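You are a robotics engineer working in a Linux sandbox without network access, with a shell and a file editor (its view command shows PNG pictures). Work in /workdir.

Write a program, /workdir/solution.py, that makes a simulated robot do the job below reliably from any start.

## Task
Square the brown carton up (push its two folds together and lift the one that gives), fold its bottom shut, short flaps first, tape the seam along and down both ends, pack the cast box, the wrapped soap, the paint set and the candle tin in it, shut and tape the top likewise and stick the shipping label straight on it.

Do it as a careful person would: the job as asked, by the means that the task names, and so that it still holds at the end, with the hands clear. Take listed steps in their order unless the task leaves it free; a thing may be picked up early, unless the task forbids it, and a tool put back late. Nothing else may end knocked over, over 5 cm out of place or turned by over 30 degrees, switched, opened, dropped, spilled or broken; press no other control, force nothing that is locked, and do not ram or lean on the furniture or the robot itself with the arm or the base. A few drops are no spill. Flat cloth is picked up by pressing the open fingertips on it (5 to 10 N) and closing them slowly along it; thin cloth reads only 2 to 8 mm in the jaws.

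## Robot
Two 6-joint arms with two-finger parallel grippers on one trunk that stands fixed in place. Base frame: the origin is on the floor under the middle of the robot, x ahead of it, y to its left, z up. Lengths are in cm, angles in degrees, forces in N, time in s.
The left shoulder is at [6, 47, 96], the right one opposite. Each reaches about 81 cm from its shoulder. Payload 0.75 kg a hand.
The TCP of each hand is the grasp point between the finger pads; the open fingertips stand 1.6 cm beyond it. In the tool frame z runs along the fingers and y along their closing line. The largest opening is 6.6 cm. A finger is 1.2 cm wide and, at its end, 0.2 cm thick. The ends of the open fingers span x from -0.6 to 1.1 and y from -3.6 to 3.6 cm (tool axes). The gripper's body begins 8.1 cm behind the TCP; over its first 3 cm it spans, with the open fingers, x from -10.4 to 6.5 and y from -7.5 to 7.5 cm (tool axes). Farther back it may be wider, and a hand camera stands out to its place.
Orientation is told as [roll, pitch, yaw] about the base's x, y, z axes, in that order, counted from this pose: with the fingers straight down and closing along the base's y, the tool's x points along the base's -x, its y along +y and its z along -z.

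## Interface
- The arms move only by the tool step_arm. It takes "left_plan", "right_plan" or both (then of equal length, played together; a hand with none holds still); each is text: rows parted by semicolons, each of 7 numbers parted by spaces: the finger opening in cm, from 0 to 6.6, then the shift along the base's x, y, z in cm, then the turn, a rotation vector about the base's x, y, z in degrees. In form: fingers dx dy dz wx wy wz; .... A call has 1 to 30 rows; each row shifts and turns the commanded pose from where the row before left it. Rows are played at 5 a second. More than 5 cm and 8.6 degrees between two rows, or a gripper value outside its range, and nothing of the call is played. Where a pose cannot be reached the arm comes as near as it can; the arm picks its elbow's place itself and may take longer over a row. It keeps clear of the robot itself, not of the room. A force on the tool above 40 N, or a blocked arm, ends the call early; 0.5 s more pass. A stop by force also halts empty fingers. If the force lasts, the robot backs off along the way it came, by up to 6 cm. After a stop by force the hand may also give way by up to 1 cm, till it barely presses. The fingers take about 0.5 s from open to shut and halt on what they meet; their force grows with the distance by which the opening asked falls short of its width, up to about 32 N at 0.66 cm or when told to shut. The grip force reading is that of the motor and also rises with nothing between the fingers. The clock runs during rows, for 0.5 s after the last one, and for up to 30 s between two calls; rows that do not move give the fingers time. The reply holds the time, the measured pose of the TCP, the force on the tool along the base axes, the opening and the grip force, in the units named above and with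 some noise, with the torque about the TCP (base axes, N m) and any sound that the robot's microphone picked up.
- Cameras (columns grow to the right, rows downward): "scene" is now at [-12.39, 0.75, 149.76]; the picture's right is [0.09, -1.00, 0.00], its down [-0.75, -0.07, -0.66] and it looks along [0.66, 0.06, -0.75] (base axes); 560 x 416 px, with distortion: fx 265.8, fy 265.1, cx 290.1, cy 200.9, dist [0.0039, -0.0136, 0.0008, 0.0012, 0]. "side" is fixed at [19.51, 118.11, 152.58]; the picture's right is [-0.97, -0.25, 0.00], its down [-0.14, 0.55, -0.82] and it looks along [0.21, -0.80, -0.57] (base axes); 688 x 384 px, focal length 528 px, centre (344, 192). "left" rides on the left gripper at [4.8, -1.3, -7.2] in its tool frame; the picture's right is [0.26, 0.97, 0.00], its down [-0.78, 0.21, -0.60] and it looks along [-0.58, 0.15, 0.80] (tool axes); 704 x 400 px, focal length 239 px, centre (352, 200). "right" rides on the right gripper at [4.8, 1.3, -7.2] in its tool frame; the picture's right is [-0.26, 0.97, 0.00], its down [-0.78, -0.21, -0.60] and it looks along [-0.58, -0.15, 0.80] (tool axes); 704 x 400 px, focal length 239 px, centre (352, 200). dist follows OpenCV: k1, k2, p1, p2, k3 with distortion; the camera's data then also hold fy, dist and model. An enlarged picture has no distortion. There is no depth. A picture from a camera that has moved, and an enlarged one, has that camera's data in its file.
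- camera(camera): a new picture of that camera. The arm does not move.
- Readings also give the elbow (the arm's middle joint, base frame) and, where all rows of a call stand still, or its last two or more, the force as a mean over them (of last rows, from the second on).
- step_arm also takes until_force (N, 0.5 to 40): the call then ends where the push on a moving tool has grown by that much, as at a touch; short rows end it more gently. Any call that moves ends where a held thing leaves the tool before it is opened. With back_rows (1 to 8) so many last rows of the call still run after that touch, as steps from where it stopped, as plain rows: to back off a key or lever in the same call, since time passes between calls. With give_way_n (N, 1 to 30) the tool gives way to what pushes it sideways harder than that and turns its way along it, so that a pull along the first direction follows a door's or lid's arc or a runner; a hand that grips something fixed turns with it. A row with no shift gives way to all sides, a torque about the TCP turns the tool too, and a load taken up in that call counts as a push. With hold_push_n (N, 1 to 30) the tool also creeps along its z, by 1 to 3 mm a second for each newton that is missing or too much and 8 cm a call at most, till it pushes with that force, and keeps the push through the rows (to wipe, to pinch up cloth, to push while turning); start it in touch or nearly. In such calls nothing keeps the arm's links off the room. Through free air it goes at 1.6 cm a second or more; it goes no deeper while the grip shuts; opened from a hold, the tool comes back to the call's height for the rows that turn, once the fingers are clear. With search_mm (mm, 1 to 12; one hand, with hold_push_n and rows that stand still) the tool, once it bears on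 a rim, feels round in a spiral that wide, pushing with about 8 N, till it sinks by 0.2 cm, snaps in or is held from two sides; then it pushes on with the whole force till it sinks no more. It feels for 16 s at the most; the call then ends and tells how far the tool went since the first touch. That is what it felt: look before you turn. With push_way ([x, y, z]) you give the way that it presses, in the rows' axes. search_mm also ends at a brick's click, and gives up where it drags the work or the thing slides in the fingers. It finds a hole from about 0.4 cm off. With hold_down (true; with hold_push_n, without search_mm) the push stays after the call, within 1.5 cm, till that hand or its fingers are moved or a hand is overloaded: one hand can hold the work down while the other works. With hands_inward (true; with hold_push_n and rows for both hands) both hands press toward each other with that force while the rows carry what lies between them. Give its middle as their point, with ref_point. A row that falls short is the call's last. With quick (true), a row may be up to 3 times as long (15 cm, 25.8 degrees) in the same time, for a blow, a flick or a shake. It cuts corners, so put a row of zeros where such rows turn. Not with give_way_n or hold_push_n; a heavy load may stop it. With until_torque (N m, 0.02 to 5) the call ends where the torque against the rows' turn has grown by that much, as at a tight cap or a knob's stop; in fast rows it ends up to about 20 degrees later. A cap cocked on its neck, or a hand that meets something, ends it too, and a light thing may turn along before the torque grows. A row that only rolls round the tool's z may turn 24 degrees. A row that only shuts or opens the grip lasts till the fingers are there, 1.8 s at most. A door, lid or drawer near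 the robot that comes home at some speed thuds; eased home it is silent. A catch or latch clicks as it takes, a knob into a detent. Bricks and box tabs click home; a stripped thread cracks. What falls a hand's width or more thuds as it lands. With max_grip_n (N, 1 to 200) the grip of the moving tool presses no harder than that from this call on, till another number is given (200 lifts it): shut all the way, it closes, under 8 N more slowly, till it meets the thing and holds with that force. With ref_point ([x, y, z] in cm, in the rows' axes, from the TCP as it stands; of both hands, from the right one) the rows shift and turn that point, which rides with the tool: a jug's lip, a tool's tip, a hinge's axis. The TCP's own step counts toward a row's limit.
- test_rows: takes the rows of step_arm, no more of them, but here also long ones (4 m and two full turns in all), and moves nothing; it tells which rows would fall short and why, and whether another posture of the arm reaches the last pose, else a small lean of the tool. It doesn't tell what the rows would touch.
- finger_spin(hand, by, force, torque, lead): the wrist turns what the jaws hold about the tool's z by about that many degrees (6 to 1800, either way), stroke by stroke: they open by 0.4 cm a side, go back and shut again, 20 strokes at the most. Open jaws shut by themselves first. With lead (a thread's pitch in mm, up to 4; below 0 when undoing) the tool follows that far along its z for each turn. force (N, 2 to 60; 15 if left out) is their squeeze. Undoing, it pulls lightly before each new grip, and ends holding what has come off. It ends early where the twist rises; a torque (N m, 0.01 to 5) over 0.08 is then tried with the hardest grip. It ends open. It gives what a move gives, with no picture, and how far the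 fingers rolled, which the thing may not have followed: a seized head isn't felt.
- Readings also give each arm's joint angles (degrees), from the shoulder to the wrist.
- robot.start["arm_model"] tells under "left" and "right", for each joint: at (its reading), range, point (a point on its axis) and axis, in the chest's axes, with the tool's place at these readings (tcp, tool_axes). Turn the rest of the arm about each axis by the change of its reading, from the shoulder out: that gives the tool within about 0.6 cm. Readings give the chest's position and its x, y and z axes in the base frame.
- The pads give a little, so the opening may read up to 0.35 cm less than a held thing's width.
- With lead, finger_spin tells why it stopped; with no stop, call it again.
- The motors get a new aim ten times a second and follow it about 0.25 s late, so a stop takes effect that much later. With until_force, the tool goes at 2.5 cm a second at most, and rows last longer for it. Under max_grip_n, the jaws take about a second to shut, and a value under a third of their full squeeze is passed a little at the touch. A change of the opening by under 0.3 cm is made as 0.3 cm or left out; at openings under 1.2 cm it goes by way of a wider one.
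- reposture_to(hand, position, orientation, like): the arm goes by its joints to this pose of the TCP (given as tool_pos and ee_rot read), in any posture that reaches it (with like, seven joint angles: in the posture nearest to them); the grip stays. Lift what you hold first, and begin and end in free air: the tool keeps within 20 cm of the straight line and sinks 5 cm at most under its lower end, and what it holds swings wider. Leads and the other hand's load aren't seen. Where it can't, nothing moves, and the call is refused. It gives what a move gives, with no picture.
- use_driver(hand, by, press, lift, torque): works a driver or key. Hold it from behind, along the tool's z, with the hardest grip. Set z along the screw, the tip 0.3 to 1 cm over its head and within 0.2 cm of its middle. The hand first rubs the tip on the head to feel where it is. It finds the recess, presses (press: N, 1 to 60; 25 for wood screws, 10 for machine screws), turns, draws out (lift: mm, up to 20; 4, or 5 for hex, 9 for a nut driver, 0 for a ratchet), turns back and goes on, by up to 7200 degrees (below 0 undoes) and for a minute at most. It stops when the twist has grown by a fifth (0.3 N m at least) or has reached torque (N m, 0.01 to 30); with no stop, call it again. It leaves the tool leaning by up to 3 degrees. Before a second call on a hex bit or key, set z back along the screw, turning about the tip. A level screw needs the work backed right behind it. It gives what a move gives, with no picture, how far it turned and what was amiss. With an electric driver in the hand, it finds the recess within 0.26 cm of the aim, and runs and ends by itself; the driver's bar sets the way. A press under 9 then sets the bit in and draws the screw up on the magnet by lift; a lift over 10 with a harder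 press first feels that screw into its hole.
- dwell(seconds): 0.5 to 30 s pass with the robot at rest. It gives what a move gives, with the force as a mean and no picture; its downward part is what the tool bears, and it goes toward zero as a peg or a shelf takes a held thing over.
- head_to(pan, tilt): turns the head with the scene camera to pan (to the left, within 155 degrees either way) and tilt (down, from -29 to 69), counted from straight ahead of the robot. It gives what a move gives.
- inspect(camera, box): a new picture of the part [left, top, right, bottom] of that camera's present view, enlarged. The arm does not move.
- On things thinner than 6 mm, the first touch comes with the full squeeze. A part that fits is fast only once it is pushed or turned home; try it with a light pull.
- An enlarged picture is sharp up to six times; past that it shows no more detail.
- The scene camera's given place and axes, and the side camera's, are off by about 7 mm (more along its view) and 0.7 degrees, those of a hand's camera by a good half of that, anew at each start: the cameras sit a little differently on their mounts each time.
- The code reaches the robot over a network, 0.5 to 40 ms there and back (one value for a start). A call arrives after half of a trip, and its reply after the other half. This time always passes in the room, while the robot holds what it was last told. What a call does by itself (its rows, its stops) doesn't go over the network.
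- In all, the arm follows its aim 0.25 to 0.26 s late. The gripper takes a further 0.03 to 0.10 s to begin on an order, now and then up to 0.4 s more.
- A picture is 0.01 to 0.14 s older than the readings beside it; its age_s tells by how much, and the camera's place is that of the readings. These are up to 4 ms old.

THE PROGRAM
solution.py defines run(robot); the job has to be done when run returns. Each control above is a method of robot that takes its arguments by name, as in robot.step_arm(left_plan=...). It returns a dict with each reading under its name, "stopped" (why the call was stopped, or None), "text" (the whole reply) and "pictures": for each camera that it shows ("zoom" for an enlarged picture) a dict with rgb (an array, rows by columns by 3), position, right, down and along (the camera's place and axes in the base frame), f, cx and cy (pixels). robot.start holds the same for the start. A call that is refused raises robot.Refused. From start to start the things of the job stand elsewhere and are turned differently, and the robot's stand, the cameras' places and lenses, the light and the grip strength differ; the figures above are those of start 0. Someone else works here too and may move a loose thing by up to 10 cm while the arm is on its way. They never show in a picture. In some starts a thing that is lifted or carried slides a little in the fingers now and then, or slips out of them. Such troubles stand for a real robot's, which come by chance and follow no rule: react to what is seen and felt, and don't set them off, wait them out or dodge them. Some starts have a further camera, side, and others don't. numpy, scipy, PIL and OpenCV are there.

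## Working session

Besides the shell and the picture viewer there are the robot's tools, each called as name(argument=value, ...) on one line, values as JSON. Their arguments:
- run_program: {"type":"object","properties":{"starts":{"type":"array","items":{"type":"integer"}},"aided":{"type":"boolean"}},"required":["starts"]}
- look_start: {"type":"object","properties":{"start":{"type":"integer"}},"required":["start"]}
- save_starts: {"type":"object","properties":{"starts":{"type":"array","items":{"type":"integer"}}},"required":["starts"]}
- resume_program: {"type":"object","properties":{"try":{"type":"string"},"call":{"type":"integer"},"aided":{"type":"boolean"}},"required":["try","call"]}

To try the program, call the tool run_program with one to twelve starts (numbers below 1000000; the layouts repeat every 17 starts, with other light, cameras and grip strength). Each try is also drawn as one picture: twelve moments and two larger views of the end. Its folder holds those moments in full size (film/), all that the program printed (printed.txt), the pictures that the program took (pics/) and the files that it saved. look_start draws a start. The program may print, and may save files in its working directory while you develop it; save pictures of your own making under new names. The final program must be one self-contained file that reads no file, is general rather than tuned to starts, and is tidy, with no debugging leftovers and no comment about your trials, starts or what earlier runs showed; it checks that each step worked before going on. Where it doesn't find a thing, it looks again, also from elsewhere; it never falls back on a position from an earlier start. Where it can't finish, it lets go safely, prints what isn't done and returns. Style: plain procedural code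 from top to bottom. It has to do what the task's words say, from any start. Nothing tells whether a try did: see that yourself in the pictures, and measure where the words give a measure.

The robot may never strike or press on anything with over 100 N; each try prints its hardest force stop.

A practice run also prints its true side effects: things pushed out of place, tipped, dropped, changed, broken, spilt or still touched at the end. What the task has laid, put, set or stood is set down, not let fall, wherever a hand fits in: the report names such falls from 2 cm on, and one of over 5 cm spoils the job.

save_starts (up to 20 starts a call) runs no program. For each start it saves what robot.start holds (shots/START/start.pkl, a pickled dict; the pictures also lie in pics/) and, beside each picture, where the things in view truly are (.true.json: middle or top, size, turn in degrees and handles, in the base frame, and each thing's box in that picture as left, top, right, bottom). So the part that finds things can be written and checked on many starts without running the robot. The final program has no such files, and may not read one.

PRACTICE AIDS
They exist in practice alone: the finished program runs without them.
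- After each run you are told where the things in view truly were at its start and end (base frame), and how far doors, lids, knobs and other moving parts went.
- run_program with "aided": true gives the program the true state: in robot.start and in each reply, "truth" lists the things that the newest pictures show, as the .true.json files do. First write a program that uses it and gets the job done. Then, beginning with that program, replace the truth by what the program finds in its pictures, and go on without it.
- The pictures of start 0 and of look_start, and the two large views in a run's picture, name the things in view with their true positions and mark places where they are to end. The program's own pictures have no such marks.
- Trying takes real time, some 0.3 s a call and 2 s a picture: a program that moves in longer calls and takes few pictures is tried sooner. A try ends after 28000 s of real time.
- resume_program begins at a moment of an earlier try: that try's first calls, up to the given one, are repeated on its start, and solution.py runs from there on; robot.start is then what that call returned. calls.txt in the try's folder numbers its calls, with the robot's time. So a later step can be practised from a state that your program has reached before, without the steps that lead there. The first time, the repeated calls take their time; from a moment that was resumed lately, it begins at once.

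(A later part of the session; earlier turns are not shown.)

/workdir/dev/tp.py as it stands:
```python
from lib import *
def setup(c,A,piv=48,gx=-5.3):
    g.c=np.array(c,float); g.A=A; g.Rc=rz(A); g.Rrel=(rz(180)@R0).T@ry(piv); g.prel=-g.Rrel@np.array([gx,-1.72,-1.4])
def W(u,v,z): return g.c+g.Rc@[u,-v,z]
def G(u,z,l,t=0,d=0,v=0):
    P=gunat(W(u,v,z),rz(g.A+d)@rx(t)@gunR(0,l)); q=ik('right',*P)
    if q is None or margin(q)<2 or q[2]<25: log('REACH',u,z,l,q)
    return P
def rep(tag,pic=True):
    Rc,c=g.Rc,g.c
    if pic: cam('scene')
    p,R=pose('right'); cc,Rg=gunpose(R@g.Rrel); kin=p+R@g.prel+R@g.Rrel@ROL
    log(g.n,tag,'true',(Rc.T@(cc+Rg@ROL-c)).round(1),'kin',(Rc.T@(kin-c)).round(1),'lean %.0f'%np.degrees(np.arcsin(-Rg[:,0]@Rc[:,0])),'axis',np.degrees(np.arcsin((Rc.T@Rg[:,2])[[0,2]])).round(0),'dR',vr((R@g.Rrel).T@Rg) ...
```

```bash
cd /workdir/runs; for r in 034 039 042 045 050; do echo "=========== $r"; cat ${r}_start11/solution.py; echo "--- log"; cat ${r}_start11/log.txt | cut -c1-220 | head -40; done
```

```text
=========== 034
import sys; sys.path.insert(0,'/workdir/dev')
from lib import *
def run(robot):
    init(robot,('025_start11',139))
    try: main()
    finally: save()
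def main():
    go(right=([40,-40,95],R0)); cam('scene'); thing('red tape gun')
    t=g.truth['red tape gun']; O=np.array(t['centre']); O[2]=74; Rg=rz(t['yaw']); R=Rg@rz(186)@R0
    P=O+Rg@[-5.0,-1.72,0]+[0.7,0,0]; log(ik('right',P+[0,0,12],R))
    go(right=[(P+[0,0,16],rz(t['yaw']-90)@R0),(P+[0,0,14],R)]); cam('right','Z'); go(right=(P+[0,0,2.0],R),cm=1); st('dn',['right'],1)
    zoom('side',P+[3,0,8],16,'a')
    grip('right',0,2,max_grip_n=200); by('right',[0,0,24],cm=1.5); g.Rrel=R.T@Rg@ry(40); gun('held'); log(vr(R.T@Rg@g.Rrel.T))
    zoom('side',P+[3,0,22],20,'b'); zoom('scene',P+[3,0,22],20,'b'); cam('right','Z')
--- log
141 red tape gun ([44.0, -37.9, 76.9], 16.0, 0, [[35.5, -42.1, 76.9]], [74.0, 79.8], 'age 3.3')
[ 10.01  10.36 117.62   0.    52.02 168.01]
144 dn       r tip [ 40.4 -40.7  74.5] err [-0.2  0.2  0.1] F [ 2. -0.  2.] w 6.58 rerr [-0.2 -0.1  0. ] T [-0.01  0.13  0.01] q [ 10.  24. 121.  -0.  34. 169.]
149 held    roller [ 55.3 -38.6  86.4] gx [ 0.65  0.25 -0.72] rel [  69.    3. -165.] [-5.3 -1.8 -1.4] err [ 0.2  0.2 -0.6] F [-0.  0. -9.] T [-0.17  0.09  0.02] w 2.17
[-4.48 45.14  4.5 ]
=========== 039
import sys; sys.path.insert(0,'/workdir/dev')
from lib import *
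def run(robot):
    init(robot,('034_start11',152))
    try: main()
    finally: save()
def main():
    c=np.array([37.7,-8.7,0]); A=158; Rc=rz(A); W=lambda u,v,z:c+Rc@[u,-v,z]   # v to the left
    g.Rrel=(rz(180)@R0).T@ry(48); g.prel=-g.Rrel@np.array([-5.3,-1.72,-1.4])
    def G(u,z,l,t=0,d=0,v=0):
        P=gunat(W(u,v,z),rz(A+d)@rx(t)@gunR(0,l)); q=ik('right',*P)
        if q is None or margin(q)<2 or q[2]<25: log('REACH',u,z,l,q)
        return P
    def rep(tag,pic=True):
        if pic: cam('scene')
        p,R=pose('right'); cc,Rg=gunpose(R@g.Rrel); kin=p+R@g.prel+R@g.Rrel@ROL
        log(g.n,tag,'true',(Rc.T@(cc+Rg@ROL-c)).round(1),'kin',(Rc.T@(kin-c)).round(1),'lean %.0f'%np.degrees(np.arcsin(-Rg[:,0]@Rc[:,0])),'axis',np.degrees(np.arcsin((Rc.T@Rg[:,2])[[0,2]])).round(0),'dR',vr((R@g.Rrel).T@Rg).round(0),'T',(Rc.T@g.r['right_torque']).round(2),'w',g.r['right_width'])
    go(right=([38,-42,104],pose('right')[1])); swing('right',([38,-42,106],lean(20,80))); swing('right',G(-16,93,0)); rep('up')
    go(right=G(-14.5,86.5,-10),cm=1.5); rep('pre')
    push(right=G(-8.5,86.5,-10),cm=0.6); rep('in')
    push(right=G(-8.5,90,-10),cm=0.5); rep('rise')
    push(right=[G(-10,91.5,-10,-3),G(-11,92.6,-8,-8),G(-10,92.5,0,-12)],cm=0.5); rep('cor')
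    push(right=[G(-8,91.6,5,-12)],cm=0.5); rep('top')
    push(right=[G(-4,91.6,10,-12)],cm=0.5); rep('top')
    by('left',[0,0,4],cm=1); go(left=at(W(4,14,98),lean(A+110,42)),widths=dict(left=6.6))
    push(right=[G(8.5,91.6,32,-12)],cm=0.8,deg=3); rep('roll')
    go(left=at(W(-3,5.3,94),lean(A+90,45)),cm=1.5); push(left=at(W(-3,5.3,90),lean(A+90,45)),cm=0.7)
    push(right=[G(11,92,45,-10,5),G(12.5,92,55,-6,10)],cm=0.5,deg=3); rep('corner')
    push(right=[G(13,90,62,-2,15)],cm=0.5,deg=3); rep('corner')
    push(right=[G(10.5,90,65,0,15)],cm=0.4,deg=3); rep('in')
    for z in (88.5,87):
        push(right=[G(10.5,z,65,0,15)],cm=0.4,deg=3); rep('dn')
    push(right=[G(14,87,62,0,15),G(15,91,50,0,10)],cm=0.7,deg=3); rep('cut')
    push(right=[G(15,96,40)],cm=0.7,deg=3); rep('cut')
    go(right=[G(12,99,20),G(-3,99,0,0,0,-14)]); look('c',W(5,0,89),14)
--- log
157 up true [-15.3  -0.3  92.3] kin [-15.8   0.   91.7] lean -3 axis [2. 0.] dR [ 2.  1. -2.] T [ 0.12 -0.13  0.07] w 2.17
159 pre true [-14.3   0.5  87.2] kin [-14.7   0.1  86.5] lean -11 axis [-3. -1.] dR [-3.  0. -2.] T [ 0.07 -0.08  0.07] w 2.17
161 in true [-12.8   0.8  85.6] kin [-10.8   0.6  85.6] lean -2 axis [-1. -0.] dR [-0.  0.  5.] T [-0.21  1.16 -0.02] w 2.31
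   ! 162  ['heard: rip, rip']
163 rise true [-12.7  -0.1  89.4] kin [-10.9   0.4  89.4] lean -1 axis [ 4. -1.] dR [4. 1. 5.] T [-0.21  1.   -0.04] w 2.31
165 cor true [-10.9   0.1  92.8] kin [-10.3  -0.2  92.5] lean 1 axis [ -0. -12.] dR [-0. -0.  1.] T [ 0.05 -0.12  0.1 ] w 2.2
   ! 166  ['heard: rip']
167 top true [-8.5 -0.2 92.8] kin [-8.1 -0.5 92.5] lean 6 axis [  0. -13.] dR [ 1. -0.  1.] T [-0.04 -0.16  0.09] w 2.17
   ! 168  ['heard: rip, rip']
169 top true [-4.4  0.2 92.6] kin [-4.2 -0.3 92.5] lean 11 axis [ -1. -12.] dR [-1. -1.  0.] T [ 0.01 -0.1   0.09] w 2.17
   ! 172  ['heard: rip, rip, rip, rip']
173 roll true [ 8.3  0.5 92.7] kin [ 7.9 -0.6 93.5] lean 34 axis [ -3. -10.] dR [-2. -2. -1.] T [-0.17  0.17  0.18] w 2.17
   ! 176  ['heard: rip']
177 corner true [13.1  1.1 91.5] kin [12.7 -0.2 92.8] lean 52 axis [-10.  -4.] dR [-0. -3. -2.] T [ 0.08 -0.42  0.07] w 2.17
179 corner true [13.2  1.4 89.5] kin [13.  -0.1 91. ] lean 57 axis [-15.   1.] dR [-1. -2. -3.] T [ 0.13 -0.5   0.14] w 2.17
181 in true [12.1  2.5 88.1] kin [11.2 -0.3 90.7] lean 56 axis [-10.   0.] dR [ 3. -7. -7.] T [-0.01 -0.69 -0.05] w 2.2
183 dn true [12.2  2.7 86.5] kin [11.  -0.1 89.4] lean 56 axis [-8. -1.] dR [ 5. -7. -8.] T [ 0.03 -0.68 -0.15] w 2.24
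185 dn true [11.9  2.7 85.2] kin [11.  -0.1 87.9] lean 57 axis [-8. -1.] dR [ 5. -7. -7.] T [ 0.07 -0.76 -0.14] w 2.24
187 cut true [17.   2.1 89.3] kin [15.  -0.3 91.5] lean 44 axis [-3.  1.] dR [ 6. -6. -8.] T [-0.06 -0.24  0.03] w 2.24
189 cut true [17.8  1.6 95.2] kin [15.  -0.5 96.9] lean 34 axis [6. 2.] dR [ 4. -6. -8.] T [-0.18 -0.29  0.09] w 2.24
   ! 190  ['heard: snap']
193 c        fbf=91 kbf=91 lbf=105 rbf=105 ktf=0 rtf=0 kw=90 lw=90 rw=90 | body ([35.6, -16.1, 86.4], -19.0, 90)
=========== 042
import sys; sys.path.insert(0,'/workdir/dev')
from tp import *
def run(robot):
    init(robot,('039_start11',177))
    try: main()
    finally: save()
def main():
    setup([37.7,-8.7,0],158); cam('right','Z')
    push(right=[G(13.5,92,75,5,10,2)],cm=0.5,deg=3); rep('corner'); cam('right','Z')
    for u in (11,9.5,8):
        push(right=[G(u,92,75,5,10,2.5)],cm=0.4,deg=3); rep('in')
    cam('right','Z')
    for z in (91,90,89):
        push(right=[G(8,z,75,5,10,2.7)],cm=0.4,deg=3); rep('dn')
    push(right=[G(14,89,72,0,10,2),G(15,92,50,0,10)],cm=0.7,deg=3); rep('cut')
    push(right=[G(15,97,40)],cm=0.7,deg=3); rep('cut'); cam('right','Z')
    go(right=[G(12,99,20),G(-3,99,0,0,0,-14)]); look('c',W(5,0,89),14)
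--- log
180 corner true [13.6 -0.8 91.2] kin [13.7 -2.3 92.7] lean 72 axis [-10.   8.] dR [-2. -2. -3.] T [-0.03 -0.38 -0.07] w 2.17
   ! 182  ['heard: rip']
183 in true [12.  -0.  90.2] kin [11.8 -2.9 92.2] lean 71 axis [-6.  7.] dR [ 1. -7. -5.] T [ 0.05 -0.65 -0.09] w 2.2
185 in true [10.8  0.5 90. ] kin [10.4 -2.9 92.3] lean 71 axis [-4.  6.] dR [ 3. -9. -6.] T [ 0.03 -0.67 -0.24] w 2.2
   ! 186  ['heard: rip']
187 in true [10.   1.3 89.1] kin [ 9.  -2.9 92.1] lean 68 axis [-1.  5.] dR [  5. -11.  -9.] T [ 0.01 -0.78 -0.28] w 2.27
190 dn true [ 9.9  1.2 88.4] kin [ 8.9 -3.  91.6] lean 67 axis [-0.  4.] dR [  5. -11.  -9.] T [ 0.12 -0.78 -0.09] w 2.27
192 dn true [ 9.9  1.2 87.6] kin [ 8.9 -3.1 90.7] lean 67 axis [-0.  4.] dR [  5. -11.  -9.] T [ 0.06 -0.84 -0.17] w 2.27
   ! 193  ['heard: rip']
194 dn true [ 9.8  1.3 86.7] kin [ 8.9 -3.  89.7] lean 68 axis [-0.  4.] dR [  5. -11.  -8.] T [ 0.09 -0.9  -0.11] w 2.27
   ! 195  ['heard: snap']
196 cut true [17.3  3.8 90.3] kin [15.  -0.3 92.5] lean 44 axis [1. 4.] dR [  6. -11.  -8.] T [-0.08 -0.17 -0.13] w 2.27
198 cut true [18.1  2.8 96.3] kin [15.  -0.4 97.9] lean 33 axis [9. 5.] dR [  5. -10.  -8.] T [-0.19 -0.23  0.09] w 2.27
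203 c        fbf=91 kbf=91 lbf=105 rbf=105 ftf=1 ktf=0 rtf=0 kw=90 lw=90 rw=90 | body ([38.3, -17.2, 86.4], -15.0, 90)
=========== 045
import sys; sys.path.insert(0,'/workdir/dev')
from tp import *
def run(robot):
    init(robot,('042_start11',203))
    try: main()
    finally: save()
def main():
    e=[e for e in g.hist if e['n']==144][-1]; P,R=[e for e in g.hist if e['n']==147][-1]['cmd']['right']
    by('left',[0,0,6],cm=1.5)
    swing('right',([38,-42,106],lean(20,80))); swing('right',([38,-42,104],R)); gun('sw')
    go(right=(P+[0,0,16],R)); gun('16')
    for z in (12,8,4,1,0.2):
        push(right=(P+[0,0,z],R),cm=1); gun('dn')
    grip('right',6.6,2); by('right',[0,0,12],cm=1.5); cam('scene'); thing('red tape gun')
    go(right=[(P+[0,0,16],rz(-90)@R0),([35,-40,100],R0)][:0]+[(P+[0,0,18],R)]); swing('right',([35,-40,100],lean(60,60,180)))
    cam('scene'); c,yaw=cframe(); A=yaw+180; c=c[:2]; c1=np.array([37,-8]); A1=160
    def hand(h,phi,d=7.65,up=0,beta=40):
        t=phi/180; a=A+(A1-A)*t; n=rz(a-90)@[1,0,0]; s=1 if h=='left' else -1
        R=rv(-n*phi)@lean(a+90*s,beta*np.cos(np.radians(phi)),180)
        P=np.r_[c+(c1-c)*t,85.6-5.4*t+up+11*np.sin(np.radians(phi))**0.6]+s*n*d
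        return at(P,R)
    both=lambda *a,**k:{h:hand(h,*a,**k) for h in H}
    swing('left',hand('left',0,13,16)); swing('right',hand('right',0,13,16))
    go(**both(0,11)); look('a',np.r_[c,86]); go(**both(0,8.5),cm=1); st('8.5')
    for d in (7.7,7.2,6.7):
        push(**both(0,d),cm=0.4); st('in'); 
    cam('scene'); carton()
    p0=0
    for p1 in (5,45,90,135,175,180):
        S=[both(p,6.7) for p in np.linspace(p0,p1,9)[1:]]; p0=p1
        push(**{h:[s[h] for s in S] for h in H},cm=1.5,deg=5); st('p%d'%p1); look('f',np.r_[c,88]) if p1 in (90,180) else (cam('scene'),carton())
    push(**both(180,6.7,-0.6),cm=0.3); st('dn'); push(**both(180,10,-0.4),cm=0.6); go(**both(180,13,14)); look('e',np.r_[c,84]); cframe()
--- log
208 sw      roller [ 52.7 -40.1  90.3] gx [ 0.63  0.23 -0.74] rel [  67.    4. -163.] [-5.7 -1.8 -1.5] err [ 0.   0.1 -0. ] F [-6. -1. -8.] T [-0.15  0.06  0.05] w 2.2
210 16      roller [ 55.1 -39.7  79.2] gx [ 0.67  0.22 -0.71] rel [  67.    3. -163.] [-5.6 -1.8 -1.5] err [-0.6 -0.2  0.1] F [ 1. -0. -1.] T [-0.25  0.33  0.06] w 2.2
212 dn      roller [ 55.9 -39.5  76.6] gx [ 0.72  0.23 -0.65] rel [  61.    6. -164.] [-5.5 -1.8 -1.4] err [-0.5 -0.2  0.3] F [ 0. -0.  4.] T [-0.25 -0.07  0.  ] w 2.2
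214 dn      roller [ 57.9 -38.3  76.9] gx [ 0.85  0.3  -0.43] rel [  39.    3. -173.] [-5.4 -1.7 -1.1] err [-0.6 -0.1  0.3] F [1. 0. 2.] T [-0.16 -0.08  0.01] w 2.17
216 dn      roller [ 58.9 -38.3  76.7] gx [ 0.92  0.3  -0.23] rel [  21.    1. -175.] [-5.2 -1.7 -0.9] err [-0.7 -0.2  0.3] F [ 1. -0.  1.] T [-0.13 -0.11  0.07] w 2.17
218 dn      roller [ 58.9 -38.2  76.4] gx [ 0.95  0.31 -0.09] rel [   8.    4. -176.] [-5.1 -1.8 -0.8] err [-0.8 -0.2  0.4] F [ 1. -1.  1.] T [-0.16 -0.11  0.06] w 2.17
220 dn      roller [ 58.9 -38.4  76.6] gx [ 0.95  0.3  -0.05] rel [   4.    1. -176.] [-5.  -1.7 -0.8] err [-0.8 -0.1  0.4] F [ 0. -1.  2.] T [ 0.    0.07 -0.02] w 2.17
223 red tape gun ([43.9, -38.1, 76.9], 17.0, 0, [[35.4, -42.5, 76.9]], [74.0, 79.8], 'age 0.0')
   frame [40.28 -9.81 86.4 ] -15.0 90
233 a        fbf=91 kbf=91 lbf=105 rbf=105 ftf=1 ktf=0 rtf=0 kw=90 lw=90 rw=90 | body ([38.3, -17.2, 86.4], -15.0, 90)
234 8.5      l tip [42.5 -1.7 85.6] err [ 0.  -0.1  0. ] F [-6.  6.  1.] w 6.61
234 8.5      r tip [ 38.2 -18.   85.4] err [ 0.1  0.  -0.2] F [-5. -3.  2.] w 6.58
235 in       l tip [42.6 -2.2 85.5] err [ 0.3  0.2 -0.1] F [-5.  9.  2.] w 6.61
235 in       r tip [ 38.4 -17.5  85.2] err [ 0.2 -0.3 -0.4] F [-6. -6.  2.] w 6.58
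236 in       l tip [43.2 -2.2 85.3] err [ 1.   0.7 -0.3] F [-4. 15.  2.] w 6.58
236 in       r tip [ 38.6 -17.4  85. ] err [ 0.2 -0.6 -0.6] F [ -7. -12.   1.] w 6.58
237 in       l tip [43.6 -2.1 85.1] err [ 1.5  1.3 -0.4] F [-3. 19.  1.] w 6.58
237 in       r tip [ 38.8 -17.1  84.8] err [ 0.2 -0.8 -0.8] F [-10. -16.   2.] w 6.58
238          fbf=91 kbf=91 lbf=105 rbf=105 ftf=1 rtf=0 kw=90 lw=90 rw=90 | body ([38.3, -17.0, 86.4], -17.0, 89)
239 p5       l tip [43.6 -1.8 86.6] err [ 1.6  1.5 -1.4] F [12.  4. -2.] w 6.58
239 p5       r tip [ 38.7 -16.8  86.9] err [ 0.2 -0.6 -1. ] F [ 2. -8. -4.] w 6.58
240          fbf=91 kbf=91 lbf=105 rbf=104 ftf=1 rtf=0 kw=90 lw=90 rw=90 | body ([38.4, -16.8, 86.4], -18.0, 90)
241 p45      l tip [42.5 -2.2 92.6] err [ 1.2  0.7 -0.6] F [5. 5. 3.] w 6.58
241 p45      r tip [ 37.9 -16.2  92.5] err [ 0.3 -0.4 -0.7] F [-1. -6.  4.] w 6.58
242          fbf=91 kbf=91 lbf=104 rbf=104 ftf=1 ltf=-0 kw=90 lw=90 rw=90 | body ([38.3, -16.9, 86.4], -19.0, 90)
243 p90      l tip [41.2 -2.6 94.3] err [ 0.6 -0.1  0.4] F [-7.  6.  5.] w 6.54
243 p90      r tip [ 37.1 -15.3  93.6] err [ 0.5 -0.  -0.3] F [-5. -3.  4.] w 6.58
245 f        fbf=91 kbf=91 lbf=104 rbf=103 ftf=1 ktf=1 ltf=-0 kw=90 lw=90 rw=90 | body ([39.3, -16.7, 86.4], -22.0, 90)
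246 p135     l tip [41.  -2.  93.2] err [1.  0.1 2.6] F [ 7.  3. 14.] w 6.4
246 p135     r tip [ 35.8 -14.9  90. ] err [ 0.2 -0.1 -0.5] F [-4. -5. -4.] w 6.58
247          fbf=91 kbf=91 lbf=104 rbf=103 ftf=0 ltf=-0 kw=90 lw=90 rw=90 | body ([40.6, -16.8, 86.4], -26.0, 90)
   ! 248 stopped in row 16 (left hand): the force on the tool passed its limit at 40 N (t 
248 p175     l tip [40.3 -4.  91. ] err [0. 0. 0.] F [ 0. -2.  2.] w 6.61
248 p175     r tip [ 34.7 -14.4  82.6] err [0. 0. 0.] F [-2. -1. -0.] w 6.58
249          fbf=91 kbf=91 lbf=104 rbf=103 ftf=1 ltf=-0 kw=90 lw=90 rw=90 | body ([40.6, -16.9, 86.4], -26.0, 90)
   ! 250 stopped in row 7 (left hand): the force on the tool passed its limit at 46 N (th 
250 p180     l tip [40.1 -3.9 91.1] err [0. 0. 0.] F [-3.  0.  2.] w 6.61
250 p180     r tip [ 34.7 -14.3  82.7] err [0. 0. 0.] F [-1. -0. -0.] w 6.58
252 f        fbf=91 kbf=91 lbf=104 rbf=103 ftf=0 ktf=1 ltf=-0 kw=90 lw=90 rw=90 | body ([40.6, -16.8, 86.4], -26.0, 90)
   ! 254 stopped in row 5 (left hand): the force on the tool passed its limit at 40 N (th 
=========== 050
import sys; sys.path.insert(0,'/workdir/dev')
from tp import *
def run(robot):
    init(robot,('045_start11',234))
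    try: main()
    finally: save()
DG=34.6
def main():
    go(left=(pose('left')[0]+[0,3,14],None),right=(pose('right')[0]+[0,-3,14],None))
    g.w=dict(left=6.6,right=6.6)
    cam('scene'); c0,yaw=cframe(); c0=c0[:2]; A0=yaw+180
    ax=rz(-DG)@[1,0,0]; Z=84.3
    def both(c,z,A,ph,d,el):
        o={}
        for h,s in (('left',1),('right',-1)):
            M=rz(A)@rv(ax*ph); e=3.3+d; E=el if s>0 else min(el,45)
            o[h]=at(np.r_[c,z]+M@[s*(11.3-e*.707),-s*(7.85-e*.707),0],M@lean(45+90*s,E,0))
        return o
    def s2(tag):
        cam('scene'); b=g.truth['brown carton']; n=tip('left')-tip('right'); L=np.linalg.norm(n); n/=L
        log(g.n,tag,'L %.1f'%L,'F',*['%.0f'%(force(h)@n) for h in H],b['centre'],b['yaw'],b['tilt'],q6(g.r,'left').round(0))
    def seq(S,**k): push(**{h:[s[h] for s in S] for h in H},**k)
    for h in H: swing(h,both(c0,100,A0,0,-3,60)[h])
    go(**both(c0,Z,A0,0,-2,60),cm=2); D=1.5
    push(**both(c0,Z,A0,0,D,60),cm=0.5); s2('in')
    cm=np.array([38,-8.]); Am=85+DG
    seq([both(c0,87,A0,0,D,60)]+[both(c0+(cm-c0)*t,87+8*t,A0+(Am-A0)*t,0,D,60-45*t**3) for t in np.linspace(0,1,11)[1:]],cm=1.5,deg=5); s2('up')
    for p in (90,180):
        seq([both(cm,95,Am,ph,D,15*np.cos(np.radians(ph))) for ph in np.linspace(p-90,p,13)[1:]],cm=1.5,deg=6); s2('p%d'%p)
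    seq([both(cm,90,Am,180,D,-48),both(cm,74+91.4-Z+0.5,Am,180,D,-48)],cm=1,deg=4); s2('dn'); look('d',np.r_[cm,84],20)
    seq([both(cm,74+91.4-Z-0.3,Am,180,D,-48)],cm=0.4); s2('dn')
    seq([both(cm,74+91.4-Z,Am,180,-2,-48)],cm=0.6); go(**both(cm,98,Am,180,-5,-48)); s2('out'); look('e',np.r_[cm,84],20); cframe()
--- log
   frame [40.28 -9.81 86.4 ] -15.0 90
242 in L 21.5 F 29 -22 [39.2, -18.1, 86.4] -12.0 90 [62. 31. 90. -1. 30.  2.]
244 up L 20.1 F 16 -13 [33.2, -12.7, 97.6] -58.0 91 [  34.   32.   93.   88.   67. -122.]
246 p90 L 19.5 F 5 -6 [41.1, -13.0, 100.9] -100.0 140 [ 35.  39. 102. 122.  78. -56.]
248 p180 L 20.0 F 12 -14 [44.7, -13.4, 92.6] -139.0 86 [ 37.  24. 106. 105.  45.  52.]
250 dn L 21.2 F 13 -12 [44.0, -13.5, 79.0] -140.0 87 [ 43.  35.  93.  51.  31. 100.]
253 d        kbf=91 lbf=104 rbf=102 ftf=1 ktf=1 ltf=-0 rtf=0 kw=90 lw=90 rw=90 | body ([44.0, -13.5, 79.0], -140.0, 87)
255 dn L 21.1 F 15 -14 [44.1, -13.5, 79.0] -140.0 89 [43. 36. 94. 52. 30. 98.]
258 out L 30.2 F -0 -0 [43.9, -13.5, 79.0] -137.0 90 [ 38.  13.  96.  42.  46. 111.]
260 e        lbf=104 rbf=102 ftf=1 ktf=1 ltf=-0 rtf=0 kw=90 lw=90 rw=90 | body ([43.9, -13.5, 79.0], -137.0, 90)
   frame [38.68 -7.91 79.  ] -137.0 90
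```

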